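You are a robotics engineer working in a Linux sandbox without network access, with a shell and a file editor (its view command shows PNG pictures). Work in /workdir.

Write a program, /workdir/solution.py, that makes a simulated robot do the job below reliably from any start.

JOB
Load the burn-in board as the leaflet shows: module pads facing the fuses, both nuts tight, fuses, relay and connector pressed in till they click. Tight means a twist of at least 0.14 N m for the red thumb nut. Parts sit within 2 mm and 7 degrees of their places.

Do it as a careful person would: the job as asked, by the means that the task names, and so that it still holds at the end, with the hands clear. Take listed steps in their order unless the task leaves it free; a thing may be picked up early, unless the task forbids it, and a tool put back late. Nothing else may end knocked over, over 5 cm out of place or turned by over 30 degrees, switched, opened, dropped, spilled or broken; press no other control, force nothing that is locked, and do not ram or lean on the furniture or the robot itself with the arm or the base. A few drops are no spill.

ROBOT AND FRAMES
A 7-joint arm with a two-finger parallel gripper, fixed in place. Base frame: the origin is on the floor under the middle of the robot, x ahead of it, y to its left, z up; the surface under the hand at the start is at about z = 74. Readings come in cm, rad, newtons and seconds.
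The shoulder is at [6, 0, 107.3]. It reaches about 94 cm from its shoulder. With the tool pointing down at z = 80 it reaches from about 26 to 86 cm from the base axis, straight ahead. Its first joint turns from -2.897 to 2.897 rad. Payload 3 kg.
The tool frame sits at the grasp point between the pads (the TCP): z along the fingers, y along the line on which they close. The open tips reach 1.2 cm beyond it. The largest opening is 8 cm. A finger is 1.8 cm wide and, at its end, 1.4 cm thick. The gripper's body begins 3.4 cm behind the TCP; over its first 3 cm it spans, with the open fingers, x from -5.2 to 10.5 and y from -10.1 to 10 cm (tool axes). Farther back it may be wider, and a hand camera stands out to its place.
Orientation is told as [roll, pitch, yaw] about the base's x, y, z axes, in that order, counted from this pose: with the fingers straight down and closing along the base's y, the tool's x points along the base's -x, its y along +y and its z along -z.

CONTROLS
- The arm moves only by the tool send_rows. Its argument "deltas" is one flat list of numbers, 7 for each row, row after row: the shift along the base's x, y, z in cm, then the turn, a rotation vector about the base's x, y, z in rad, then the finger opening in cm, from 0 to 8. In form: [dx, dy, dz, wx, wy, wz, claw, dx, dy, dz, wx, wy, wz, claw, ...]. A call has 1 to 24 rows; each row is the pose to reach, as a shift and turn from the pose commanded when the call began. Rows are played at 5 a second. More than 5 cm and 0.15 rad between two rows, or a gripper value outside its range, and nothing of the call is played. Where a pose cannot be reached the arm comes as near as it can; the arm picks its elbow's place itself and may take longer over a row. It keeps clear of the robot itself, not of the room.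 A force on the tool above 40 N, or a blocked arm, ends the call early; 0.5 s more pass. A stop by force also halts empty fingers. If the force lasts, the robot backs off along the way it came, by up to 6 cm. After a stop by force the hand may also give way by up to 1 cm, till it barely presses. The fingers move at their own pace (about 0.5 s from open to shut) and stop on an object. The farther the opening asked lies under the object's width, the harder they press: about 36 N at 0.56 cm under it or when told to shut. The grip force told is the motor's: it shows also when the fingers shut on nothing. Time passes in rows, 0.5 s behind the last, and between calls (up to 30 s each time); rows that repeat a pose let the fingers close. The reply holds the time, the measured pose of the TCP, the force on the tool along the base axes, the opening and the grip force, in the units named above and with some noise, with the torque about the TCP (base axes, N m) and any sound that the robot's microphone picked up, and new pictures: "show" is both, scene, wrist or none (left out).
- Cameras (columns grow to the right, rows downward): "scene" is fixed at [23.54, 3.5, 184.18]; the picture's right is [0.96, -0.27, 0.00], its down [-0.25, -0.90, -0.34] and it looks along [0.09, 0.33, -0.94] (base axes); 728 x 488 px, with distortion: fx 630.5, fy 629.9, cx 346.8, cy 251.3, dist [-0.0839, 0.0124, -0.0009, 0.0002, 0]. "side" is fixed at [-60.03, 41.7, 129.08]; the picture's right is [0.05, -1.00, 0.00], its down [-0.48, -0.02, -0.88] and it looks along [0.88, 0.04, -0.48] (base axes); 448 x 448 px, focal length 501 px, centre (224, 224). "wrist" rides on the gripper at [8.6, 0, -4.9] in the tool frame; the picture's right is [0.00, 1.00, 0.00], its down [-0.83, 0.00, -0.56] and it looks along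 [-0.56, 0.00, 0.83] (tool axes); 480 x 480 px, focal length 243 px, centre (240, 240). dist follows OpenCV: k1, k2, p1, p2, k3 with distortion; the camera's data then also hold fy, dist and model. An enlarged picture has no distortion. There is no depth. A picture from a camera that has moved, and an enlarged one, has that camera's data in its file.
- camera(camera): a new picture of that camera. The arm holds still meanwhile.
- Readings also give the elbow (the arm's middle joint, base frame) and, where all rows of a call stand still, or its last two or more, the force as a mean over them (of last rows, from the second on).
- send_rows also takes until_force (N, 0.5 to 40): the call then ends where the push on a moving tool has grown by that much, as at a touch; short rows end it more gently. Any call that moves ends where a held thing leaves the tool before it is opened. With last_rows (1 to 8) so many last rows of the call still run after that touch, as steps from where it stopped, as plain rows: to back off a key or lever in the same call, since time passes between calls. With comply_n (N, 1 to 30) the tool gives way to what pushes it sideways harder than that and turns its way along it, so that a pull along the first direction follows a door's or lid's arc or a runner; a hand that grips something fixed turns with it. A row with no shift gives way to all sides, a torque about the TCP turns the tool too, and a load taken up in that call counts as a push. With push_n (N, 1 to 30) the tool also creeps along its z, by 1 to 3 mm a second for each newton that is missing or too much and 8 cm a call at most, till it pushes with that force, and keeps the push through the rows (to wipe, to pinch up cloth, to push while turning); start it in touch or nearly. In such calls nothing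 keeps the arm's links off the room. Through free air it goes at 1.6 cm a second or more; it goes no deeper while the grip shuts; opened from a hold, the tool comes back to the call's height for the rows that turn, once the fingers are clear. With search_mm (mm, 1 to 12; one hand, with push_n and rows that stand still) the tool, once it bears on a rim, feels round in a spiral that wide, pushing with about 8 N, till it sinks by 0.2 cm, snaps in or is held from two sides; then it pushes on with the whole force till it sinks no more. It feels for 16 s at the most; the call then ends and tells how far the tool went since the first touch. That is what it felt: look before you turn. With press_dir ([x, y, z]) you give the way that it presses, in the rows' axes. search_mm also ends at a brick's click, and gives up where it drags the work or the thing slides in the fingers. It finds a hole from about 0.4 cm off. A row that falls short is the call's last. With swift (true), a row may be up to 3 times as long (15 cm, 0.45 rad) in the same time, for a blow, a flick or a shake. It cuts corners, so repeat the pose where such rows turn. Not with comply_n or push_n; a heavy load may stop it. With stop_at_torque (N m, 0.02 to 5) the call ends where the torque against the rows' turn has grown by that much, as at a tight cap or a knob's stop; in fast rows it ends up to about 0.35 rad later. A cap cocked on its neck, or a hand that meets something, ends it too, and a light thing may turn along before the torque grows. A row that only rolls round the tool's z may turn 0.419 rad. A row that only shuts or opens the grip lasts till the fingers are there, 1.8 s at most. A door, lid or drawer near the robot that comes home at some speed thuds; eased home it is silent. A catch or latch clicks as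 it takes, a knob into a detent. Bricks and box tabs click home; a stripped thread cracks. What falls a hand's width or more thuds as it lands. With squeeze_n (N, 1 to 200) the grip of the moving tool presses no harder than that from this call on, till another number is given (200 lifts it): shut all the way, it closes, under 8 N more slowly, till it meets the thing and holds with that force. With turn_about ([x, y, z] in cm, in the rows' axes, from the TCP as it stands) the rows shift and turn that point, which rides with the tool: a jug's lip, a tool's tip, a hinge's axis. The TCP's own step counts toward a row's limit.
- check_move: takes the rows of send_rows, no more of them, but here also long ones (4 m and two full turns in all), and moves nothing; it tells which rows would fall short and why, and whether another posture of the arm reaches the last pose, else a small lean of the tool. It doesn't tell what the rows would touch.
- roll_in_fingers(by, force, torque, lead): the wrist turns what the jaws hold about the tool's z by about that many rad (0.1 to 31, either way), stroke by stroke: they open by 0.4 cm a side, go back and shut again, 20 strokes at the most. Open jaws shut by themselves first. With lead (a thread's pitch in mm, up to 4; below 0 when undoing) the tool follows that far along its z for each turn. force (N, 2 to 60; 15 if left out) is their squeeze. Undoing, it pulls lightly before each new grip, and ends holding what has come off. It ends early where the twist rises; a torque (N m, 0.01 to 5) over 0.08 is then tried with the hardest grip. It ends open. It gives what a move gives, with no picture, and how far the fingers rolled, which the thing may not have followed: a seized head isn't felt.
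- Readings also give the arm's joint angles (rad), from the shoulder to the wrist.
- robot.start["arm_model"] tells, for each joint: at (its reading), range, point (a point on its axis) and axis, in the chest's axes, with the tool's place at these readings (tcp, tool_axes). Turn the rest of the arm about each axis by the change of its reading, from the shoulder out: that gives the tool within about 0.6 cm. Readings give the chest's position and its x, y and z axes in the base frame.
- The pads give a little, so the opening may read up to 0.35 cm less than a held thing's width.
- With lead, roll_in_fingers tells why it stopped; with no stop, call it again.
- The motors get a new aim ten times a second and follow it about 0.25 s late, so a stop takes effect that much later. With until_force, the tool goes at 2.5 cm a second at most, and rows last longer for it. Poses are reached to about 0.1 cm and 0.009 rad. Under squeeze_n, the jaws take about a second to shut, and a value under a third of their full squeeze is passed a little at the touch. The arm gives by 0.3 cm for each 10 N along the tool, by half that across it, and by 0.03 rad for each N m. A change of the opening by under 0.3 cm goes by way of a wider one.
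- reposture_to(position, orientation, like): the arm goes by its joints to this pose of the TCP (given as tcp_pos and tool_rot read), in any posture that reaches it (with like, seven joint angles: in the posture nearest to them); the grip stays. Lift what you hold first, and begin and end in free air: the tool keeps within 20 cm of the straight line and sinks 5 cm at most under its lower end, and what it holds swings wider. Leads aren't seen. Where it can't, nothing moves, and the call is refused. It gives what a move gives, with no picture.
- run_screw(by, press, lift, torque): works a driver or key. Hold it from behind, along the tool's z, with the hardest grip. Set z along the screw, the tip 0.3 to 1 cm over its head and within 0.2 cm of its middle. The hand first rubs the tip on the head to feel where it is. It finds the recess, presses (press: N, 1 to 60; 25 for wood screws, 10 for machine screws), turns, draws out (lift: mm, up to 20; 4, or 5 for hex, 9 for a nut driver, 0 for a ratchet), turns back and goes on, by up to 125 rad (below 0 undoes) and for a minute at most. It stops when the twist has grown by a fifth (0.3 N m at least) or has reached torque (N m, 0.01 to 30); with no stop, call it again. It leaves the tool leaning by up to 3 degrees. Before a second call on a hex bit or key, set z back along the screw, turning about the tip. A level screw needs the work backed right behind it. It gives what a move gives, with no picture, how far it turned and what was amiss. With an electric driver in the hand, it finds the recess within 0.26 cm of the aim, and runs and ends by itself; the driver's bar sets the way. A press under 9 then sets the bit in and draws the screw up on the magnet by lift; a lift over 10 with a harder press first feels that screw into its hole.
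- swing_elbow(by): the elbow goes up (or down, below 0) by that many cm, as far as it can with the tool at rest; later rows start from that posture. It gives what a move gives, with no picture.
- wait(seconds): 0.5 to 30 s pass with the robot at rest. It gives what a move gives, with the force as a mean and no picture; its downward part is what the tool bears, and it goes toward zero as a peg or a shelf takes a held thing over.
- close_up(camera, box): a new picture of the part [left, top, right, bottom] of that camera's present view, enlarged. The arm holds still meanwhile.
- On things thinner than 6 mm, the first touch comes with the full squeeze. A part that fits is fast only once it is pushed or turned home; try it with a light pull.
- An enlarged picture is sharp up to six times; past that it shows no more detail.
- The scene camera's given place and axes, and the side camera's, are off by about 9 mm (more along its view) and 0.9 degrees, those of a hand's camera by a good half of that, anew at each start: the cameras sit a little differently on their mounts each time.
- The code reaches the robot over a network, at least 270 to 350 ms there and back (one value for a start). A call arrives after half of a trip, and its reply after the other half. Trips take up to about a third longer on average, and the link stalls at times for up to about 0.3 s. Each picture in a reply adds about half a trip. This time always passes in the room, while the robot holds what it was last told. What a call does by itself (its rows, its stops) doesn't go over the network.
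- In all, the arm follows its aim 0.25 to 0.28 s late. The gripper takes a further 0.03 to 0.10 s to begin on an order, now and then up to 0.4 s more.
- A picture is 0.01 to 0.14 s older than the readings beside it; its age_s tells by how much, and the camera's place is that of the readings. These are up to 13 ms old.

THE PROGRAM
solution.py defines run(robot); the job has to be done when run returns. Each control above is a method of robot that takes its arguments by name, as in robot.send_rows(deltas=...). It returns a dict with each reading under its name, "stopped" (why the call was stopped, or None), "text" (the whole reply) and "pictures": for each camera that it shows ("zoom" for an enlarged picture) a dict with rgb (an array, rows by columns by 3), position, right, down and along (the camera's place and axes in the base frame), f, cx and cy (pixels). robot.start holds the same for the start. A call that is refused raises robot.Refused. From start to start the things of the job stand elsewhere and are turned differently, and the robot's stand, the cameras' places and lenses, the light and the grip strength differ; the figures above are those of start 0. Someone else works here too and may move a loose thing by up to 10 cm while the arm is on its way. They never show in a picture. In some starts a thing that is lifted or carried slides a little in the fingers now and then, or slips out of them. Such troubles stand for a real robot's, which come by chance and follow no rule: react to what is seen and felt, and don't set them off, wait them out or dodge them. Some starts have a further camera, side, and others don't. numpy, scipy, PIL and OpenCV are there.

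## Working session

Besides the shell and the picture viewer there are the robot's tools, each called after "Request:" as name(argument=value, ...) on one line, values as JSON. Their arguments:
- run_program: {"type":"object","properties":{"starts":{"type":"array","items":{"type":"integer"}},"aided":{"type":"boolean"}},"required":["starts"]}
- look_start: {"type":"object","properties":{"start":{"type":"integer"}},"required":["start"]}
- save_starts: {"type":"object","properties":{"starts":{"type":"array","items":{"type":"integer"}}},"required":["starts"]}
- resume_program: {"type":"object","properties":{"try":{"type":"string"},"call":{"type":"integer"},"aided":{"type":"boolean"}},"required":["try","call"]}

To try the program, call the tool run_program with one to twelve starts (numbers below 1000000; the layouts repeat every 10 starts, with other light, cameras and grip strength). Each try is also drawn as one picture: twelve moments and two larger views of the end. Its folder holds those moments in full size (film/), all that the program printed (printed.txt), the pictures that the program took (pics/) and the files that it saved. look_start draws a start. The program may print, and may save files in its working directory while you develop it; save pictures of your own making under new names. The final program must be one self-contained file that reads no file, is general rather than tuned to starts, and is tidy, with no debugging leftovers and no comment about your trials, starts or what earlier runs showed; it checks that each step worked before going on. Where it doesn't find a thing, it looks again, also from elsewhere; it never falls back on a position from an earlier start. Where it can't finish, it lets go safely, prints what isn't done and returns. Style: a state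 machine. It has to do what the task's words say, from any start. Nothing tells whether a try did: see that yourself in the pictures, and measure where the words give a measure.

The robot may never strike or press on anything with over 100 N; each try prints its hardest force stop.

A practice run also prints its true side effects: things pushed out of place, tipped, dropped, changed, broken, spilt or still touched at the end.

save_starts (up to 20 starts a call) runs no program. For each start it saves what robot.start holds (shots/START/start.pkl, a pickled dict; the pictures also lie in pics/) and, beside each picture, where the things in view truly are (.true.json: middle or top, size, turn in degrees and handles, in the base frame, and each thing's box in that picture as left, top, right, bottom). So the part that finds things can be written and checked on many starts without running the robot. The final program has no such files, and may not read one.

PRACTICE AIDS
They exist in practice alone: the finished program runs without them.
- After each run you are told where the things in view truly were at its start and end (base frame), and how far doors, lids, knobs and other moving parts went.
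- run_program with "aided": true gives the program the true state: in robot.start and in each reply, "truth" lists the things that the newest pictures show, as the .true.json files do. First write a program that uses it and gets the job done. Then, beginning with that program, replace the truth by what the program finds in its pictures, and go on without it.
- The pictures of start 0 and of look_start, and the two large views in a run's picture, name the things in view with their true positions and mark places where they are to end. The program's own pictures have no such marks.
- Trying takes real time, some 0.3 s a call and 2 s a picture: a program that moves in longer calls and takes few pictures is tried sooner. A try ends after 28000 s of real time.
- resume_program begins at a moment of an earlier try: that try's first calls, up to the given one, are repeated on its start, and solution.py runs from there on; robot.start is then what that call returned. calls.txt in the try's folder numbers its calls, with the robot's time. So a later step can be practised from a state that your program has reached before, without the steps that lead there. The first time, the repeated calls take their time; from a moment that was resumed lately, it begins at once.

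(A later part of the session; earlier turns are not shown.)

```bash
cd /workdir && cat src/10_geometry.py src/20_models.py
```

```text
"""Load the burn-in board: modules, hoods, plate, nuts, fuses, relay and connector.

Lengths are in cm, angles in rad, forces in N.  The hand camera is calibrated on the board and
the fingers; every part is then found by fitting a small solid model to close-ups, checked in the
hand, set in by feel and checked in its place.  The job runs as a state machine (class Job).
"""
from collections import namedtuple
from functools import lru_cache

import cv2
import numpy as np
from scipy.optimize import least_squares
from scipy.spatial.transform import Rotation

# ------------------------------------------------------------------------------------ geometry

EX, EY, EZ = np.eye(3)
DEG = np.pi / 180


def turn(vector):
    """The rotation matrix of a rotation vector."""
    return cv2.Rodrigues(np.asarray(vector, float))[0]


def turn_vector(rot):
    return Rotation.from_matrix(rot).as_rotvec()


def unit(vector):
    return vector / np.maximum(np.linalg.norm(vector, axis=-1, keepdims=True), 1e-9)


def angle_between(a, b):
    return float(np.arccos(np.clip(unit(a) @ unit(b), -1, 1)))


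def align(a, b):
    """The smallest rotation that takes direction a to direction b."""
    return turn(unit(np.cross(a, b)) * angle_between(a, b))


def heading(vector):
    return float(np.arctan2(vector[1], vector[0]))


def tilt(rot):
    """How far a frame's z leans from straight up."""
    return angle_between(rot[:, 2], EZ)


def ramp(value, zero, one):
    return np.clip((value - zero) / (one - zero), 0, 1)


class Pose:
    """A rigid transform; `pose @ x` takes another pose, a point or rows of points."""

    def __init__(self, pos=(0, 0, 0), rot=None):
        self.pos = np.array(pos, float)
        self.rot = np.eye(3) if rot is None else np.array(rot, float)

    def __matmul__(self, other):
        if isinstance(other, Pose):
            return Pose(self.pos + self.rot @ other.pos, self.rot @ other.rot)
        return np.asarray(other, float) @ self.rot.T + self.pos

    @property
    def inv(self):
        return Pose(-self.pos @ self.rot, self.rot.T)

    def shifted(self, shift):
        return Pose(self.pos + shift, self.rot)

    def raised(self, height):
        return self.shifted(EZ * height)

    def nudged(self, step):
        """Shifted by step[:3] and turned about its own origin by step[3:], in the outer axes."""
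        return Pose(self.pos + step[:3], turn(step[3:6]) @ self.rot)

    def swung(self, rot, point):
        """Turned by rot about a point."""
        return Pose(point + rot @ (self.pos - point), rot @ self.rot)

    def step_to(self, other):
        return np.r_[other.pos - self.pos, turn_vector(other.rot @ self.rot.T)]


def flat_pose(x, y, z, yaw=0.0):
    return Pose((x, y, z), turn(EZ * yaw))


Piece = namedtuple("Piece", "colour x y half_x half_y low high round")


def box(colour, x, y, size_x, size_y, low, high):
    return Piece(colour, x, y, size_x / 2, size_y / 2, low, high, False)


def rod(colour, x, y, diameter, low, high):
    return Piece(colour, x, y, diameter / 2, diameter / 2, low, high, True)


class Shape:
    """A rigid thing made of upright boxes and rods, each of one colour."""

    SIDES = 32

    def __init__(self, *pieces):
        self.pieces = pieces
        self.colours = sorted({piece.colour for piece in pieces} - {""})
        self.round = all(piece.round and piece.x == piece.y == 0 for piece in pieces)
        self.corners, self.planes, edges, faces = [], [], [], []
        for piece in pieces:
            ring = self._ring(piece)
            low = np.c_[ring, np.full(len(ring), piece.low)]
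            high = np.c_[ring, np.full(len(ring), piece.high)]
            next_low, next_high = np.roll(low, -1, 0), np.roll(high, -1, 0)
            side = unit(np.cross(next_low - low, EZ))
            up = np.tile(EZ, (len(ring), 1))
            edges += [np.stack(ends, 1) for ends in ((low, next_low), (high, next_high), (low, high))]
            faces += [np.stack(pair, 1) for pair in ((side, -up), (side, up), (side, np.roll(side, 1, 0)))]
            self.corners.append(np.r_[low, high])
            self.planes.append((np.r_[side, [EZ, -EZ]], np.r_[(side * low).sum(1), piece.high, -piece.low]))
        self.edges, self.faces = np.concatenate(edges), np.concatenate(faces)
        self.points = np.concatenate(self.corners)
        self.splits = np.cumsum([len(corners) for corners in self.corners])[:-1]
        self.middle = (self.points.min(0) + self.points.max(0)) / 2
        self.radius = np.linalg.norm(self.points - self.middle, axis=1).max()
        self.centres = np.array([corners.mean(0) for corners in self.corners])
        self.radii = np.array([np.linalg.norm(corners[0] - corners.mean(0)) for corners in self.corners])

    def _ring(self, piece):
        if piece.round:
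            around = np.arange(self.SIDES) * 2 * np.pi / self.SIDES
            ring = np.c_[np.cos(around), np.sin(around)]
        else:
            ring = np.array([(1, -1), (1, 1), (-1, 1), (-1, -1)])
        return ring * (piece.half_x, piece.half_y) + (piece.x, piece.y)

    def contour(self, eye, spacing):
        """Evenly spaced (edge, fraction) samples of the pieces' outlines as seen from eye."""
        facing = np.einsum("efk,ek->ef", self.faces, eye - self.edges[:, 0]) > 0
        edges = np.flatnonzero(facing[:, 0] != facing[:, 1])
        lengths = np.linalg.norm(self.edges[edges, 1] - self.edges[edges, 0], axis=1)
        ends = np.cumsum(lengths)
        along = np.arange(spacing / 2, ends[-1], spacing)
        which = np.searchsorted(ends, along)
        return edges[which], 1 - (ends[which] - along) / lengths[which]

    def on_edges(self, edges, fractions):
        start, end = self.edges[edges, 0], self.edges[edges, 1]
        return start + (end - start) * fractions[:, None]

    def entry(self, index, origins, rays):
        """How far along each ray a piece begins; infinite where the ray misses it."""
        normals, offsets = self.planes[index]
        slope = rays @ normals.T
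        slope[np.abs(slope) < 1e-9] = 1e-9
        crossing = (offsets - origins @ normals.T) / slope
        enter = np.where(slope < 0, crossing, 0).max(-1)
        return np.where(enter < np.where(slope > 0, crossing, np.inf).min(-1), enter, np.inf)

    def cast(self, eye, rays):
        """For each ray the distance to the first piece that it meets, and that piece's colour."""
        nearest = np.full(len(rays), np.inf)
        colours = np.full(len(rays), "", object)
        offsets = self.centres - eye
        passing = (offsets ** 2).sum(1) - np.maximum(rays @ offsets.T, 0).max(0, initial=0) ** 2
        for index in np.flatnonzero(passing < self.radii ** 2):
            enter = self.entry(index, eye, rays)
            first = enter < nearest
            nearest[first], colours[first] = enter[first], self.pieces[index].colour
        return nearest, colours

    def surface(self, spacing):
        """Points all over the pieces' surfaces."""
        found = []
        for piece, centre in zip(self.pieces, self.centres):
            half = np.array([piece.half_x, piece.half_y, (piece.high - piece.low) / 2])
            steps = [np.linspace(-1, 1, int(np.ceil(2 * size / spacing)) + 1) for size in half]
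            grid = np.stack(np.meshgrid(*steps), -1).reshape(-1, 3)
            grid = grid[np.abs(grid).max(1) == 1]
            if piece.round:
                grid[:, :2] = unit(grid[:, :2]) * np.abs(grid[:, :2]).max(1, keepdims=True)
            found.append(centre + grid * half)
        return np.concatenate(found)

    def distance(self, points):
        """How far the points, in the shape's own frame, lie outside it (below 0 inside)."""
        nearest = np.full(len(points), np.inf)
        for piece in self.pieces:
            dx, dy = np.abs(points[:, 0] - piece.x), np.abs(points[:, 1] - piece.y)
            dz = np.maximum(piece.low - points[:, 2], points[:, 2] - piece.high)
            if piece.round:
                gaps = np.c_[np.hypot(dx, dy) - piece.half_x, dz]
            else:
                gaps = np.c_[dx - piece.half_x, dy - piece.half_y, dz]
            outside = np.linalg.norm(np.maximum(gaps, 0), axis=1)
            nearest = np.minimum(nearest, outside + np.minimum(gaps.max(1), 0))
        return nearest


# -------------------------------------------------------------------------------------- models
# The board's frame lies in the middle of its top: x to the right, y away from the fuses.
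# A part's frame lies in the middle of its foot, turned as the leaflet shows it on the board.

TABLE_GUESS = 74.0
BOARD_HEIGHT = 1.42
TABLE_FRONT = -22.5  # the y beyond which the table has ended
SOCKETS = [(x, y) for y in (5.4, 0.2) for x in (-6.6, -0.4, 5.8)]
STUD_ROW = 2.8
STUDS = [(-10.8, STUD_ROW), (10.8, STUD_ROW)]
FUSE_HOLDERS = {"purple": -9.8, "orange": -5.8, "red": -1.8}
RELAY_HOLDER, LOOP_HOLDER, HOLDER_ROW = 3.6, 9.2, -5.6
PLATE_FOOT, PLATE_TOP, STUD_TOP = 3.77, 4.27, 5.48
LENS = 0.35  # how far a module's lens sits off its middle
TIP, PAD = 1.2, 1.8  # from the TCP to the finger tips, and the side of a finger's square pad

BOARD = Shape(
    box("", 0, 0, 26.8, 17.2, -BOARD_HEIGHT, -0.25),
    box("green", 0, 0, 26.18, 16.57, -0.25, 0),
    *[box("cream", x, y, 4.1, 2.92, 0, 0.69) for x, y in SOCKETS],
    *[box("black", x, HOLDER_ROW, 2.2, 0.88, 0, 0.87) for x in FUSE_HOLDERS.values()],
    box("black", RELAY_HOLDER, HOLDER_ROW, 2.65, 2.06, 0, 0.8),
    box("green", LOOP_HOLDER, HOLDER_ROW, 3.0, 1.28, 0, 0.9),
    *[rod("", x, y, 1.1, 0, 0.5) for x, y in STUDS],
    *[rod("", x, y, 0.6, 0.5, STUD_TOP) for x, y in STUDS])


def frame(colour, x, y, size_x, size_y, wall, low, high):
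    """Four walls round a rectangle of the given outer size."""
    return [*(box(colour, x + side * (size_x - wall) / 2, y, wall, size_y, low, high) for side in (-1, 1)),
            *(box(colour, x, y + side * (size_y - wall) / 2, size_x, wall, low, high) for side in (-1, 1))]


def tray(size_x, *fittings):
    return Shape(box("", 0, 0, size_x, 26, 0, 0.5), *frame("", 0, 0, size_x, 26, 0.4, 0.5, 1.0), LABEL, *fittings)


LABEL = box("yellow", 0, -11.9, 6.2, 1.0, 0.5, 0.51)
LEFT_TRAY = tray(
    19.6,
    *[wall for x in (-5.8, 0, 5.8) for y in (4.0, 9.2) for wall in frame("black", x, y, 4, 2.8, 0.18, 0.5, 0.78)],
    *[rod("black", x, y, 0.96, 0.5, 1.0) for x in (-5.8, 0, 5.8) for y in (-2.2, -7.6)])
RIGHT_TRAY = tray(
    26.2,
    *[box("black", x, -2.2, 2.14, 0.82, 0.5, 1.33) for x in (-9.2, -4.2, 0.8)],
    box("black", 7.2, -2.2, 2.5, 1.9, 0.5, 1.37), box("black", 7.2, -8, 3.1, 1.4, 0.5, 1.38),
    *[rod("black", x, -8, 0.48, 0.5, 1.0) for x in (-8, -1.6)],
    *[box("black", x, 7.7, 0.78, 6.55, 0.5, 1.4) for x in (-7, 7)])
LEAFLET = Shape(box("cream", 0, 15, 42, 30, -0.3, 0))
LEAFLET_FOOT = Shape(box("cream", 0, 1.5, 42, 3, -0.3, 0))

# What stands round the board, the piece of it to look for, and about where to begin looking.
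FIXTURES = [(LEFT_TRAY, LEFT_TRAY, Pose((-25.5, -1.5, -BOARD_HEIGHT))),
            (RIGHT_TRAY, RIGHT_TRAY, Pose((29, -1.5, -BOARD_HEIGHT))),
            (LEAFLET, LEAFLET_FOOT, Pose((2, 17, 0.55 - BOARD_HEIGHT), turn(EX * 60.3 * DEG)))]


class Hold:
    """A block of a part that the pads can bear on, closing along one of its axes, at some cost.

    With `axes` of its own it is a mere strip: down the side of a cylinder, or from corner to corner.
    `give` is how far the fingers may close beyond its width, `lift` how far over its centre the pads go.
    """

    def __init__(self, axis, centre, size, cost=0.0, axes=None, give=0.45, lift=0.0):
        self.strip = axes is not None
        axes = axes.T if self.strip else np.eye(3)
        self.axis, self.across, self.centre, self.width = axes[axis], axes[axis - 1], centre, size[axis]
        self.cost, self.give, self.aim = cost, give, centre + EZ * lift
        steps = [[0] if index == axis else np.linspace(-0.46, 0.46, 12) for index in range(3)]
        self.face = centre + np.stack(np.meshgrid(*steps), -1).reshape(-1, 3) * size @ axes
        self.area = np.prod(size) / self.width

    def cover(self, tool):
        """The share of its face that lies between the pads, for a tool pose in the part's frame."""
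        local = tool.inv @ self.face
        return np.mean((np.abs(local[:, 0]) < PAD / 2) & (np.abs(local[:, 2] - TIP + PAD / 2) < PAD / 2))


class Kind:
    """A kind of part: how it looks, how it can lie and how it can be held.

    `cues` are the colours that give it away, `downs` its directions that can point down when it
    rests (the usual one first), `symmetry` how often in a turn it looks the same, `max_lean` the
    most that the hand may lean when it sets the part in, `contrast` how well it usually stands out,
    `clearance` the room to leave under the finger tips, `sway` how far it may lean when it is let go.
    `spare_holds` serve only to bring it to a better place.
    """

    def __init__(self, name, count, shape, cues, downs, holds, symmetry,
                 max_lean=20, contrast=0.8, clearance=0.2, sway=20, spare_holds=()):
        self.name, self.count, self.shape, self.cues = name, count, shape, cues
        self.holds, self.spare_holds = tuple(holds), tuple(spare_holds)
        self.max_lean, self.contrast, self.clearance, self.sway = max_lean * DEG, contrast, clearance, sway * DEG
        self.round = shape.round
        self.spins = [Pose(rot=turn(EZ * 2 * np.pi * step / symmetry)) for step in range(symmetry)]
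        flip = Pose(2 * shape.middle, turn(EX * np.pi))
        self.symmetries = self.spins + [spin @ flip for spin in self.spins if self.round]
        self.points = shape.surface(0.5)
        self.rests = [align(np.array(down, float), -EZ) if down[2] < 1 else flip.rot for down in downs]

    def resting(self, rot, point):
        """The pose, turned as rot, that rests on a point with its middle over it."""
        middle = rot @ self.shape.middle
        return Pose(point - np.r_[middle[:2], (self.shape.points @ rot[2]).min()], rot)

    def swayed(self, pose, rot):
        """A resting pose tipped over by a rotation, so that it still touches the same surface."""
        return self.resting(rot @ pose.rot, np.r_[(pose @ self.shape.middle)[:2], (pose @ self.shape.points)[:, 2].min()])

    def yaws(self, rest, step):
        """The yaws that make a difference to the part in a rest."""
        upright = abs(rest[2, 2]) > 0.99
        span = 2 * np.pi / len(self.spins) if upright else np.pi if self.round else 2 * np.pi
        return [0.0] if upright and self.round else np.arange(0, span - 0.01, step)

    def squared(self, pose, along):
        """A round part's pose spun so that its x is level, and `along` if the part stands on end."""
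        if not self.round:
            return pose
        axis = pose.rot[:, 2] * np.copysign(1, pose.rot[2, 2])
        level = unit(np.cross(EZ, axis) if axis[2] < 0.98 else along - axis * (axis @ along))
        rot = np.c_[level, np.cross(axis, level), axis]
        return Pose(pose @ self.shape.middle - rot @ self.shape.middle, rot)

    def rough_holds(self, pose):
        """Level holds from corner to corner: good enough to lift the part out of a tight spot."""
        holds, points = [], self.shape.surface(0.15)
        for yaw in np.arange(0, 180, 15) * DEG:
            axes = pose.rot.T @ turn(EZ * yaw)
            local = points @ axes
            ends = [local[side * local[:, 0] > (side * local[:, 0]).max() - 0.1] for side in (-1, 1)]
            size = np.abs(ends[1].mean(0) - ends[0].mean(0))
            if size[1:].max() < 1.1:
                size = np.array([np.ptp(local[:, 0]), size[1] + 0.1, size[2] + min(np.ptp(end[:, 2]) for end in ends) + 0.05])
                centre = axes @ (ends[0].mean(0) + ends[1].mean(0)) / 2
                holds.append(Hold(0, centre, size, 2 + size[1], axes, give=size[0] / 2))
        return tuple(holds)

    def difference(self, a, b):
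        """How far two poses lie apart, in cm and rad, for all that can be seen of the part."""
        shift = np.linalg.norm(a @ self.shape.middle - b @ self.shape.middle)
        if self.round:
            return shift, float(np.arccos(min(abs(a.rot[:, 2] @ b.rot[:, 2]), 1)))
        return shift, min(np.linalg.norm((a @ same).step_to(b)[3:]) for same in self.symmetries)


def block(low, high, size_x, size_y, cost_x=0.0, cost_y=0.0):
    """The holds across a block; a cost of None leaves one out."""
    centre, size = EZ * (low + high) / 2, np.array([size_x, size_y, high - low])
    return [Hold(axis, centre, size, cost) for axis, cost in enumerate((cost_x, cost_y)) if cost is not None]


def barrel(low, high, diameter, x=0.0, step=30, **options):
    """The holds across a cylinder."""
    centre, size = np.array([x, 0, (low + high) / 2]), np.array([diameter, 0.5, high - low])
    return [Hold(0, centre, size, axes=turn(EZ * yaw), **options) for yaw in np.arange(0, 180, step) * DEG]


ANY_FACE = [-EZ, EY, EX, EZ]


def fuse(colour):
    shape = Shape(box("metal", 0, 0, 1.43, 0.2, 0, 0.64), box(colour, 0, 0, 1.89, 0.46, 0.64, 1.88))
    lengthwise = Hold(2, EZ * 0.94, np.array([1.43, 0.4, 1.88]), 2.0)
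    return Kind(f"{colour} fuse", 1, shape, [colour], [EY, EX, EZ], [*block(0.64, 1.88, 1.89, 0.46), lengthwise], 2,
                contrast=0.6, clearance=0.02, sway=35)


MODULE = Kind("module", 6, Shape(
    box("dark green", 0, 0, 3.39, 2.17, 0, 0.29), box("white", 0, 0, 3.26, 2.03, 0.29, 1.15),
    box("dark green", -1.055, -0.49, 0.97, 0.83, 1.15, 1.19), box("dark", 1.43, 0.29, 0.35, 0.78, 1.15, 1.29),
    rod("dark", LENS, 0, 1.6, 1.15, 1.43), rod("metal", LENS, 0, 1.6, 1.43, 1.65),
    rod("dark", LENS, 0, 1.48, 1.65, 1.71), rod("dark", LENS, 0, 1.0, 1.71, 2.61)),
    ["dark", "dark green"], [-EZ, (0, 1, 0.08), (0, -1, 0.08), (1, 0, 0.08), (-1, 0, 0.08), (-0.7, 0, 0.7), (0.88, 0, 0.48)],
    block(0.29, 1.15, 3.26, 2.03, cost_x=0.6), 1, max_lean=30, contrast=0.3, clearance=0.15,
    spare_holds=barrel(1.75, 2.6, 1.0, LENS, 15, cost=3.0, lift=0.85))
HOOD = Kind("hood", 6, Shape(rod("black", 0, 0, 1.5, 0, 1.78)),
            ["black"], [-EZ, EY], barrel(0, 1.78, 1.5), 12, contrast=0.72)
PLATE = Kind("plate", 1, Shape(
    box("blue", 0, 0, 24, 7.8, 0, 0.5), box("black", 0, 0, 8.9, 1.28, 0.5, 2.15),
    *[rod("black", x, y, 0.76, 0.49, 0.501) for x in (-6.2, 0, 6.2) for y in (-2.6, 2.6)],
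    *[rod("black", x, 0, 0.68, 0.49, 0.501) for x in (-10.8, 10.8)]),
    ["blue"], [-EZ], block(1.5, 2.15, 8.9, 1.28, cost_x=None), 2, contrast=0.6)
NUT = Kind("nut", 2, Shape(rod("red", 0, 0, 2.21, 0.075, 1.35), rod("red", 0, 0, 2.06, 0, 1.425),
                           rod("metal", 0, 0, 0.67, -0.001, 1.426)),
           ["red"], [-EZ, EY], barrel(0, 1.4, 2.2), 12)
FUSES = {colour: fuse(colour) for colour in FUSE_HOLDERS}
RELAY = Kind("relay", 1, Shape(box("black", 0, 0, 1.55, 1.05, 0, 0.73), box("yellow", 0, 0, 2.54, 1.92, 0.73, 3.19)),
             ["yellow"], ANY_FACE, block(0.73, 3.19, 2.54, 1.92), 2, sway=6)
CONNECTOR = Kind("connector", 1, Shape(box("green", 0, 0, 2.36, 0.63, 0, 0.85),
                                       box("green", 0, 0, 2.96, 1.33, 0.85, 2.6),
                                       *[rod("metal", x, 0, 0.32, 2.6, 2.601) for x in (-1, -0.5, 0, 0.5, 1)]),
                 ["green"], ANY_FACE, block(0.85, 2.6, 2.96, 1.33), 2, sway=3)
KINDS = [PLATE, MODULE, HOOD, NUT, *FUSES.values(), RELAY, CONNECTOR]
COVERED_BOARD = Shape(*BOARD.pieces, *[
    piece._replace(y=piece.y + STUD_ROW, low=piece.low + PLATE_FOOT, high=piece.high + PLATE_FOOT)
    for piece in PLATE.shape.pieces])


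# A place on the board: the part's pose there, how far above that it meets the mouth, from which
# height on it has surely gone in, and whether it has to be pressed home.
Slot = namedtuple("Slot", "name kind pose depth entered clicks", defaults=[False])
# A turn of a nut up to a torque.  The plate rocks on the hoods, so the nuts are drawn up in turns.
Twist = namedtuple("Twist", "name nut torque")
TIGHT = 0.22  # N m, with a margin over the 0.14 that the job asks for
STEPS = [
    *[Slot(f"module {number}", MODULE, Pose((x, y, 0.28)), 0.41, 0.2) for number, (x, y) in enumerate(SOCKETS, 1)],
    *[Slot(f"hood {number}", HOOD, Pose((x + LENS, y, 1.99)), 0.9, 0.3) for number, (x, y) in enumerate(SOCKETS, 1)],
    Slot("plate", PLATE, Pose((0, STUD_ROW, PLATE_FOOT)), STUD_TOP - PLATE_FOOT, 0.4),
    Slot("nut 1", NUT, Pose((*STUDS[0], PLATE_TOP)), STUD_TOP - PLATE_TOP, 0.9), Twist("running nut 1 down", "nut 1", 0),
    Slot("nut 2", NUT, Pose((*STUDS[1], PLATE_TOP)), STUD_TOP - PLATE_TOP, 0.9), Twist("running nut 2 down", "nut 2", 0.1),
    Twist("tightening nut 1", "nut 1", TIGHT), Twist("tightening nut 2", "nut 2", TIGHT),
    *[Slot(f"{colour} fuse", FUSES[colour], Pose((x, HOLDER_ROW, 0.23)), 0.64, 0.45, True)
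      for colour, x in FUSE_HOLDERS.items()],
    Slot("relay", RELAY, Pose((RELAY_HOLDER, HOLDER_ROW, 0.07)), 0.73, 0.5, True),
    Slot("connector", CONNECTOR, Pose((LOOP_HOLDER, HOLDER_ROW, 0.05)), 0.85, 0.6, True)]


# A fuse that lies flat is pinched by its top end and swung upright round the plate's front edge.
# Its pivot, the tool's pose in its frame, and the pivot's way as (y, z) from the lower rim of that edge.
PIVOT = np.array([0, 0, 1.44])
PINCH = Pose((0, 0.99, 1.9), np.c_[EZ, -EX, -EY])
PLATE_EDGE = np.array([-3.15, -1.1, PLATE_FOOT])
SWING = [(-2.2, 1.0), (-2.2, -0.4), (-1.05, -0.4), (-0.95, 0.3), (-0.65, 1.15), (0.1, 1.65), (-1.0, 1.7)]
SWING_SLIP = np.array([0.35, 0, 0.25])  # about how far the pivot slides between the pads meanwhile


def fingers(width):
    """The two fingers, in the tool's frame, at a given opening."""
    return Shape(*[piece for side in (-1, 1) for piece in (
        box("", 0, side * (width / 2 + 0.7), PAD, 1.4, TIP - PAD, TIP),
        box("", 0, side * (width / 2 + 1.4), 2.0, 1.2, -1.6, -0.6),
        box("", 0, side * (width / 2 + 2.0), 2.2, 1.5, -3.4, -1.6))])
```

```bash
cd /workdir && cat src/40_arm.py src/45_plan.py
```

```text
# ----------------------------------------------------------------------------------------- arm

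TOOL_DOWN = np.diag([-1.0, 1.0, -1.0])
CAMERA = Pose((8.6, 0, -4.96), np.array([(0, 1, 0), (-0.8268, 0, -0.5625), (-0.5625, 0, 0.8268)]).T)
CAMERA_FOCAL, CAMERA_SIZE = 242.6, 480
ROW_SHIFT, ROW_TURN, ROW_ROLL, ROWS_A_CALL = 4.5, 0.14, 0.41, 20
TWIST_MIDDLE = 0.785  # the middle of the last joint's range, as a yaw counted from the arm's own heading


def tool_rotation(yaw, lean=(0, 0, 0)):
    return turn(lean) @ turn(EZ * yaw) @ TOOL_DOWN


def lean_and_yaw(rot):
    lean = align(-EZ, rot[:, 2])
    return turn_vector(lean), heading((lean.T @ rot @ TOOL_DOWN)[:, 0])


def nearest_turn(angle, near):
    return near + (angle - near + np.pi) % (2 * np.pi) - np.pi


class Waypoint(namedtuple("Waypoint", "pos lean yaw")):
    """A tool pose whose yaw keeps count of whole turns, so that the last joint stays in its range."""

    def at_least(self, z):
        return self._replace(pos=np.r_[self.pos[:2], max(self.pos[2], z)])


def rows_through(waypoints):
    """Poses a row apart along straight lines between waypoints, with a pause at each."""
    poses = []
    for start, end in zip(waypoints, waypoints[1:]):
        shift, lean, yaw = (b - a for a, b in zip(start, end))
        count = int(np.ceil(max(np.linalg.norm(shift) / ROW_SHIFT, (np.linalg.norm(lean) + abs(yaw)) / ROW_TURN) - 1e-3))
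        poses += [Pose(start.pos + shift * t, tool_rotation(start.yaw + yaw * t, start.lean + lean * t))
                  for t in np.minimum(np.arange(1, count + 2) / max(count, 1), 1)] if count else []
    return poses


class Kinematics:
    """The arm's joints, to tell beforehand whether and how a pose can be reached."""

    def __init__(self, start):
        model = start["arm_model"]
        chest = Pose(start["chest position"], np.array(start["chest axes"]).T)
        self.zero, self.limits = np.array(model["at"]), np.array(model["range"])
        self.points, self.axes = chest @ model["point"], unit(np.array(model["axis"]) @ chest.rot.T)
        self.tool = chest @ Pose(model["tcp"], np.array(model["tool_axes"]).T)
        self.shoulder = self.points[0]

    def forward(self, joints):
        """The tool's pose, and a point on and the direction of each joint's axis."""
        moved, points, axes = Pose(), [], []
        for angle, point, axis in zip(joints - self.zero, self.points, self.axes):
            points.append(moved @ point)
            axes.append(moved.rot @ axis)
            rot = turn(axis * angle)
            moved = moved @ Pose(point - rot @ point, rot)
        return moved @ self.tool, np.array(points), np.array(axes)

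    def azimuth(self, point):
        return heading(point - self.shoulder)

    def distance(self, point):
        return float(np.linalg.norm((point - self.shoulder)[:2]))

    def solve(self, pose):
        """Joint angles for a pose, clear of the limits and in the arm's usual posture; or None."""
        azimuth = self.azimuth(pose.pos - 20 * pose.rot[:, 2])
        twist = nearest_turn(lean_and_yaw(pose.rot)[1] - azimuth, TWIST_MIDDLE)
        low, high = self.limits[:, 0] + 0.1, self.limits[:, 1] - 0.1
        low[[2, 4]], high[[2, 4]] = (-0.6, -1.4), (0.6, 1.4)
        joints = np.clip([azimuth, 0.5, 0, 2.0, 0, 0.6, -twist], low, high)
        weight = np.array([1, 1, 1, 30, 30, 30])
        for _ in range(25):
            tool, points, axes = self.forward(joints)
            error = tool.step_to(pose) * weight
            if np.linalg.norm(error) < 0.05:
                return joints
            ease = np.array([1, 1, 0.3, 1, 1, 1, 1]) * np.where((joints <= low) | (joints >= high), 0.05, 1)
            slopes = np.c_[np.cross(axes, tool.pos - points), axes].T * weight[:, None] * ease
            step = ease * (slopes.T @ np.linalg.solve(slopes @ slopes.T + 2 * np.eye(6), error))
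            joints = np.clip(joints + step / max(1, np.abs(step).max() / 0.4), low, high)
        return None


class Arm:
    """Moves and pictures, in absolute poses."""

    def __init__(self, robot):
        self.robot = robot
        self.reading = robot.start
        self.kinematics = Kinematics(robot.start)
        self.mount, self.gain = Pose(), 1.0
        self.bias, self.biases = np.zeros(3), []
        self.aim = self.pose
        self.opening = min(self.width, 8.0)
        self.snapped = False  # whether a catch has been heard to take

    @property
    def pose(self):
        rot = Rotation.from_euler("xyz", self.reading["tool_rot"]).as_matrix()
        return Pose(self.reading["tcp_pos"] + self.bias, rot @ TOOL_DOWN)

    @property
    def joints(self):
        return np.array(self.reading["joint angles"])

    @property
    def width(self):
        return self.reading["width"]

    @property
    def force(self):
        return np.array(self.reading.get("mean force", self.reading["ft_force"]))

    def call(self, control, **arguments):
        """Run a control that leaves the tool at a place of its own choosing."""
        self.reading = getattr(self.robot, control)(**arguments)
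        self.aim = self.pose
        self.snapped |= any(sound in str(self.reading.get("heard")) for sound in ("snap", "click"))
        return self.reading

    def play(self, poses, **options):
        """Send poses as rows; gives the reason for a stop, or None."""
        while poses:
            rows, poses = poses[:ROWS_A_CALL], poses[ROWS_A_CALL:]
            deltas = [float(value) for pose in rows for value in (*self.aim.step_to(pose), self.opening)]
            stopped = self.call("send_rows", deltas=deltas, **options)["stopped"]
            if stopped and "left the tool" in stopped and self.opening > 0:
                # The part was let go on purpose, so the move goes on from the nearest row.
                gaps = [np.linalg.norm(self.aim.step_to(pose) * (1, 1, 1, 30, 30, 30)) for pose in rows]
                poses = rows[np.argmin(gaps):] + poses
            elif stopped:
                return stopped
            elif "push_n" not in options:
                self.aim = rows[-1]
        return None

    def line(self, goal, pace=ROW_SHIFT, **options):
        """Go straight from the commanded pose to a goal, by `pace` cm a row."""
        step = self.aim.step_to(goal)
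        count = int(max(np.linalg.norm(step[:3]) / pace, np.linalg.norm(step[3:]) / ROW_TURN)) + 1
        return self.play([self.aim.nudged(step * row / count) for row in range(1, count + 1)], **options)

    def shift(self, height, pace=ROW_SHIFT, **options):
        return self.line(self.aim.raised(height), pace, **options)

    def through(self, waypoints):
        """Go through free air by way of waypoints."""
        stopped = self.play(rows_through(waypoints))
        lag = self.aim.step_to(self.pose)
        self.aim = self.aim.nudged(lag * (0.3 if np.linalg.norm(lag[:3]) < 1 else 1))
        return stopped

    def waypoint(self, pose, joints):
        """A pose as a waypoint, with the yaw on the turn that these joint angles give it."""
        lean, yaw = lean_and_yaw(pose.rot)
        return Waypoint(pose.pos, lean, nearest_turn(yaw, self.kinematics.azimuth(pose.pos) - joints[6]))

    def settle(self, goal, tolerance, tries=4):
        """Work off the joints' stiction until the tool stands over the goal."""
        for _ in range(tries):
            error = self.pose.step_to(goal)
            twisted = np.linalg.norm(error[3:]) > 0.009
            if np.linalg.norm(error[:2]) < tolerance and abs(error[2]) < 3 * tolerance and not twisted:
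                break
            self.play([self.aim.nudged(error * np.repeat([0.7, 0.7 * twisted], 3))])

    def roll(self, angle, opening, shift=None, pace=ROW_ROLL, **options):
        """Shift, set the fingers and then turn the tool about the vertical; gives the reason for a stop, or None."""
        rows = [] if shift is None else [(*shift, 0, 0, 0, self.opening)]
        shift = np.zeros(3) if shift is None else shift
        rows += [(*shift, 0, 0, yaw, opening) for yaw in np.linspace(0, angle, int(abs(angle) / pace) + 2)]
        start, self.opening = self.aim, opening
        if not self.call("send_rows", deltas=[float(value) for row in rows for value in row], **options)["stopped"]:
            self.aim = start.nudged(np.array(rows[-1][:6]))
        return self.reading["stopped"]

    def grip(self, opening, **options):
        self.opening = float(np.clip(opening, 0, 8))
        return self.play([self.aim], **options)

    def bear_down(self, force, **options):
        """Push straight down with a force for a while."""
        return self.play([self.aim] * 5, push_n=force, press_dir=[0, 0, -1], **options)

    def look(self, point=None, half=None):
        """A picture from the hand, enlarged to show `half` cm to each side of a point."""
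        if point is None:
            picture = self.robot.camera(camera="wrist")["pictures"]["wrist"]
        else:
            local = (self.pose @ CAMERA @ self.mount).inv @ point
            scale = CAMERA_FOCAL / max(local[2], 3.0)
            size = np.clip(half * scale, CAMERA_SIZE / 12, CAMERA_SIZE / 2)
            middle = np.clip(CAMERA_SIZE / 2 + local[:2] * scale, size, CAMERA_SIZE - size)
            corners = [float(value) for value in (*(middle - size), *(middle + size))]
            picture = self.robot.close_up(camera="wrist", box=corners)["pictures"]["zoom"]
        view = View(picture, self.mount, self.gain)
        view.tool = view.told @ CAMERA.inv
        view.blockers = [(fingers(self.width), view.tool)]
        # The tool's reading is a little off from the camera's, by which all things are placed.
        self.biases.append(view.tool.pos - self.reading["tcp_pos"])
        self.bias = np.median(self.biases, axis=0)
        return view


# ------------------------------------------------------------------------------------ planning

PLAY = 0.7  # how much wider than a part the fingers open
MAX_LEAN = 62 * DEG
STAGING_MIDDLE, STAGING_HALF = (0, -3), (48, 14)  # the part of the table to lay things down on
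HAND = np.concatenate([
    Shape(box("", 0, 0, 4.0, 20.4, -5.0, -3.4), box("", 0, 0, 6.4, 20.6, -10, -5.0), box("", -4.4, 0, 2.4, 7, -8.4, -4.5),
          box("", 6, 0, 7, 3, -10, -8), rod("", 0, 0, 10, -26, -10)).surface(1.0),
    CAMERA @ Shape(box("", 0, 0.58, 2.5, 2.75, -3.6, -0.9)).surface(0.7)])
WRIST = unit(Shape(box("", 0, 0, 2, 2, -1, 1)).surface(0.5)) * 7

# Ways to bear on a hold: the room kept round the fingers, their shift along the tool's x, and a cost.
STANCES = [(margin, shift, extra + 0.6 * abs(shift))
           for margin, extra in ((0.35, 0), (0.15, 1)) for shift in (0, 0.3, -0.3, 0.6, -0.6, 0.9, -0.9)]

# The tool's pose in the part's frame, what it bears on, and where the part is to go.
Move = namedtuple("Move", "grasp hold target cost")


@lru_cache(maxsize=None)
def finger_points(*widths):
    return np.concatenate([fingers(width).surface(0.3) for width in widths])


@lru_cache(maxsize=32)
def approaches(holds):
    """All the pairs of a hold and a tool orientation, in the part's frame, that closes on it."""
    pairs = [(hold, turn(hold.axis * angle) @ np.c_[hold.across, closing, np.cross(hold.across, closing)])
             for hold in holds for closing in (hold.axis, -hold.axis) for angle in np.arange(0, 360, 3) * DEG]
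    return [hold for hold, _ in pairs], np.array([rot for _, rot in pairs])


def weakness(hold, grasp):
    """A cost for the pads bearing on too little of the part."""
    cover = hold.cover(grasp)
    if hold.strip:
        return np.inf if cover < 0.55 else 0
    return np.inf if cover * hold.area < 0.08 else max(0.35 / (cover * hold.area) - 0.5, 0)


class Planner:
    """Chooses grasps, viewpoints and routes that the arm reaches and that touch nothing."""

    def __init__(self, kinematics, terrain):
        self.kinematics, self.terrain = kinematics, terrain
        self.solved = {}

    def joints(self, tool):
        """The joint angles that reach a tool pose with the wrist clear of everything, or None."""
        key = (*np.round(tool.pos / 1.5), *np.round(tool.rot[:, 1:].ravel() * 30))
        if key not in self.solved:
            joints = self.kinematics.solve(tool)
            if joints is not None and self.terrain.intrusion(WRIST + self.kinematics.forward(joints)[1][4], 2) > 0:
                joints = None
            self.solved[key] = joints
        return self.solved[key]

    def reaches(self, tool):
        """Whether the arm can come straight down to a pose."""
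        return all(self.joints(tool.raised(height)) is not None for height in (0, 4.5, 9))

    def headroom(self, tool, margin, cargo=()):
        """How far the hand, at any opening, and what it carries stay over the things below."""
        points = np.concatenate([HAND, finger_points(0, 3, 6, 8)[::3], np.reshape(cargo, (-1, 3))])
        return -self.terrain.intrusion(tool @ points, margin)

    def vantage(self, point, poses):
        """The first of some poses that is free and in reach, swung about a point as far as needed."""
        axis = unit(np.cross(point - self.kinematics.shoulder, EZ)) * np.sign(self.kinematics.distance(point) - 45)
        for yaw in (0, 0.7, -0.7, 1.5, -1.5, 2.3, -2.3, np.pi):
            for lean in (0, 10, 20, 30, 42):
                for pose in poses:
                    pose = pose.swung(turn(axis * lean * DEG) @ turn(EZ * yaw), point)
                    if self.headroom(pose, 0.8) > 1.5 and self.joints(pose) is not None:
                        return pose
        return None

    def backed_off(self, kind, hold, grasp, pose, margin):
        """A grasp drawn up along the pads till the hand is clear with the part at a pose."""
        tool = pose @ grasp
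        lift = max(self.terrain.intrusion(tool @ finger_points(hold.width, hold.width + PLAY), margin) + kind.clearance,
                   self.terrain.intrusion(tool @ HAND, 0.8) + 0.4, 0)
        up = pose.rot[2] - grasp.rot[:, 1] * (pose.rot[2] @ grasp.rot[:, 1])
        return grasp.shifted(up * lift / (up @ up))

    def options(self, holds, pose, targets, facing, max_lean):
        """(cost, approach, target, stance) numbers for a move, cheapest first, before any check for room."""
        holds, rots = approaches(holds)
        ups = np.array([target.rot[2] for target, _ in targets])
        homeward = np.array([unit((self.kinematics.shoulder - target.pos) * (1, 1, 0)) @ target.rot for target, _ in targets])
        pick = np.arccos(np.clip(-rots[:, :, 2] @ pose.rot[2], -1, 1))[:, None]
        place = np.arccos(np.clip(-rots[:, :, 2] @ ups.T, -1, 1))
        costs = (np.array([hold.cost for hold in holds]) + 0.15 * (1 - rots[:, :, 0] @ (facing @ pose.rot)))[:, None]
        costs = costs + pick + 1.3 * place + 0.1 * (1 - rots[:, :, 0] @ homeward.T) + [cost for _, cost in targets]
        costs[(pick > MAX_LEAN) | (place > max_lean)] = np.inf
        costs = costs[..., None] + [stance[2] for stance in STANCES]
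        order = np.flatnonzero(np.isfinite(costs))
        order = order[np.argsort(costs.flat[order])]
        return zip(costs.flat[order], *np.unravel_index(order, costs.shape))

    def plan(self, kind, holds, pose, targets, facing, max_lean=MAX_LEAN, sway=0.0):
        """The best move of a part to one of some (pose, cost) targets, or None.

        `facing` is the direction in which the tool's x had best point at the pick.
        """
        options = self.options(holds, pose, targets, facing, max_lean)
        holds, rots = approaches(holds)
        best, picks = None, {}
        for cost, approach, number, stance in options:
            limit = best.cost - 0.05 if best else np.inf
            if cost >= limit:
                break
            hold, target = holds[approach], targets[number][0]
            if (approach, stance) not in picks:
                picks[approach, stance] = self.pick(kind, hold, rots[approach], pose, *STANCES[stance][:2])
            grasp, weak = picks[approach, stance]
            if cost + weak >= limit:
                continue
            pointing = (target @ grasp).rot[:, 2]
            ease = np.clip(angle_between(pointing, -EZ) - 30 * DEG, 0, sway)
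            if ease:
                target = kind.swayed(target, turn(unit(np.cross(pointing, -EZ)) * ease))
            grasp = self.backed_off(kind, hold, grasp, target, 0.15)
            cost += weakness(hold, grasp)
            if cost < limit and self.reaches(target @ grasp):
                if self.backed_off(kind, hold, grasp, pose, 0.15).step_to(grasp)[:3] @ pose.rot[2] > -0.02:
                    best = Move(grasp, hold, target, cost)
        return best

    def pick(self, kind, hold, rot, pose, margin, shift):
        """The deepest grasp from one direction on a part where it lies, and a cost for its weakness."""
        grasp = self.backed_off(kind, hold, Pose(hold.aim + rot @ (shift, 0, PAD / 2 - TIP), rot), pose, margin)
        weak = weakness(hold, grasp)
        return grasp, weak if weak < np.inf and self.reaches(pose @ grasp) else np.inf

    def pinching(self, kind, pose, seat):
        """The move that takes a flat fuse by its top end, to be set in once it is swung upright; or None."""
        grasp = min((same @ PINCH for same in kind.symmetries), key=lambda grasp: (pose @ grasp).rot[2, 2])
        tool, hold = pose @ grasp, kind.holds[0]
        if angle_between(tool.rot[:, 2], -EZ) > 0.2 or not self.reaches(tool):
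            return None
        if np.linalg.norm(self.backed_off(kind, hold, grasp, pose, 0.2).pos - grasp.pos) > 0.08:
            return None
        swung = align(grasp.rot[:, 2], -EZ) @ grasp.rot
        return Move(grasp, hold, min((seat @ same for same in kind.symmetries),
                                     key=lambda target: target.rot @ swung[:, 0] @ seat.rot[:, 1]), 0)

    def spots(self):
        """A few places on the table, roomy and in easy reach, to lay a part down on."""
        table, step = self.terrain.table, 5
        room = cv2.distanceTransform(np.uint8(self.terrain.heights < 0.05), cv2.DIST_L2, 3)[::step, ::step]
        flat = np.moveaxis(np.indices(room.shape), 0, -1) * step * Terrain.CELL + Terrain.CORNER
        points = table @ np.dstack([flat, np.zeros(room.shape)])
        reach = np.linalg.norm((points - self.kinematics.shoulder)[..., :2], axis=-1)
        merit = np.minimum(room * Terrain.CELL, 5.5) - 0.08 * np.abs(reach - 50) - 0.01 * np.abs(flat[..., 0])
        merit[(np.abs(flat - STAGING_MIDDLE) > STAGING_HALF).any(-1) | (room * Terrain.CELL < 3)] = -np.inf
        for _ in range(3):
            best = np.unravel_index(merit.argmax(), merit.shape)
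            if merit[best] > -np.inf:
                yield points[best]
            merit[np.linalg.norm(flat - flat[best], axis=-1) < 12] = -np.inf

    def staging(self, kind, pose, facing):
        """A move that rests a part as usual in the open, or else lays it so that this can follow."""
        table, spots = self.terrain.table, list(self.spots())
        holds = kind.holds + kind.spare_holds + (() if kind.round else kind.rough_holds(pose))
        for rest in kind.rests[:1] + sorted(kind.rests[1:], key=tilt):
            for spot in spots:
                # A lying part is best taken with its top away from the robot, and a fuse the other way round.
                top = unit((spot - self.kinematics.shoulder) * (1, 1, 0)) * (-1 if kind in FUSES.values() else 1)
                staged = [kind.resting(table.rot @ turn(EZ * yaw) @ rest, spot) for yaw in kind.yaws(rest, 30 * DEG)]
                targets = [(place @ same, (1 - place.rot[:, 2] @ top) * (1 if kind in FUSES.values() else 3))
                           for place in staged for same in kind.symmetries]
                move = self.plan(kind, holds, pose, targets, facing, sway=kind.sway)
                if move:
                    return move
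        return None

    def route(self, start, goal, cargo):
        """Waypoints between two: up as far as needed, across clear of the leaflet and the arm's base, and down."""
        table, shoulder, found = self.terrain.table, self.kinematics.shoulder, []
        middle = Waypoint(*((a + b) / 2 for a, b in zip(start, goal)))
        depth = (table.inv @ middle.pos)[1]
        least = min(40, np.linalg.norm(start.pos - goal.pos))
        for shift in {0, np.clip(depth + 2, 0, 12), np.clip(depth + 12, 0, 25)}:
            via = middle.pos - shift * table.rot[:, 1]
            via += unit((via - shoulder) * (1, 1, 0)) * max(least - self.kinematics.distance(via), 0)
            path = [start, goal] if np.allclose(via, middle.pos) else [start, middle._replace(pos=via), goal]
            needed = [(pose.pos[2], 1.2 - self.headroom(pose, 2, cargo)) for pose in rows_through(path)]
            cruise = max((z + lift for z, lift in needed if lift > 0), default=0)
            path = [start, *(point.at_least(cruise) for point in path), goal]
            found.append((len(rows_through(path)), shift, path))
        return min(found)[2]
```

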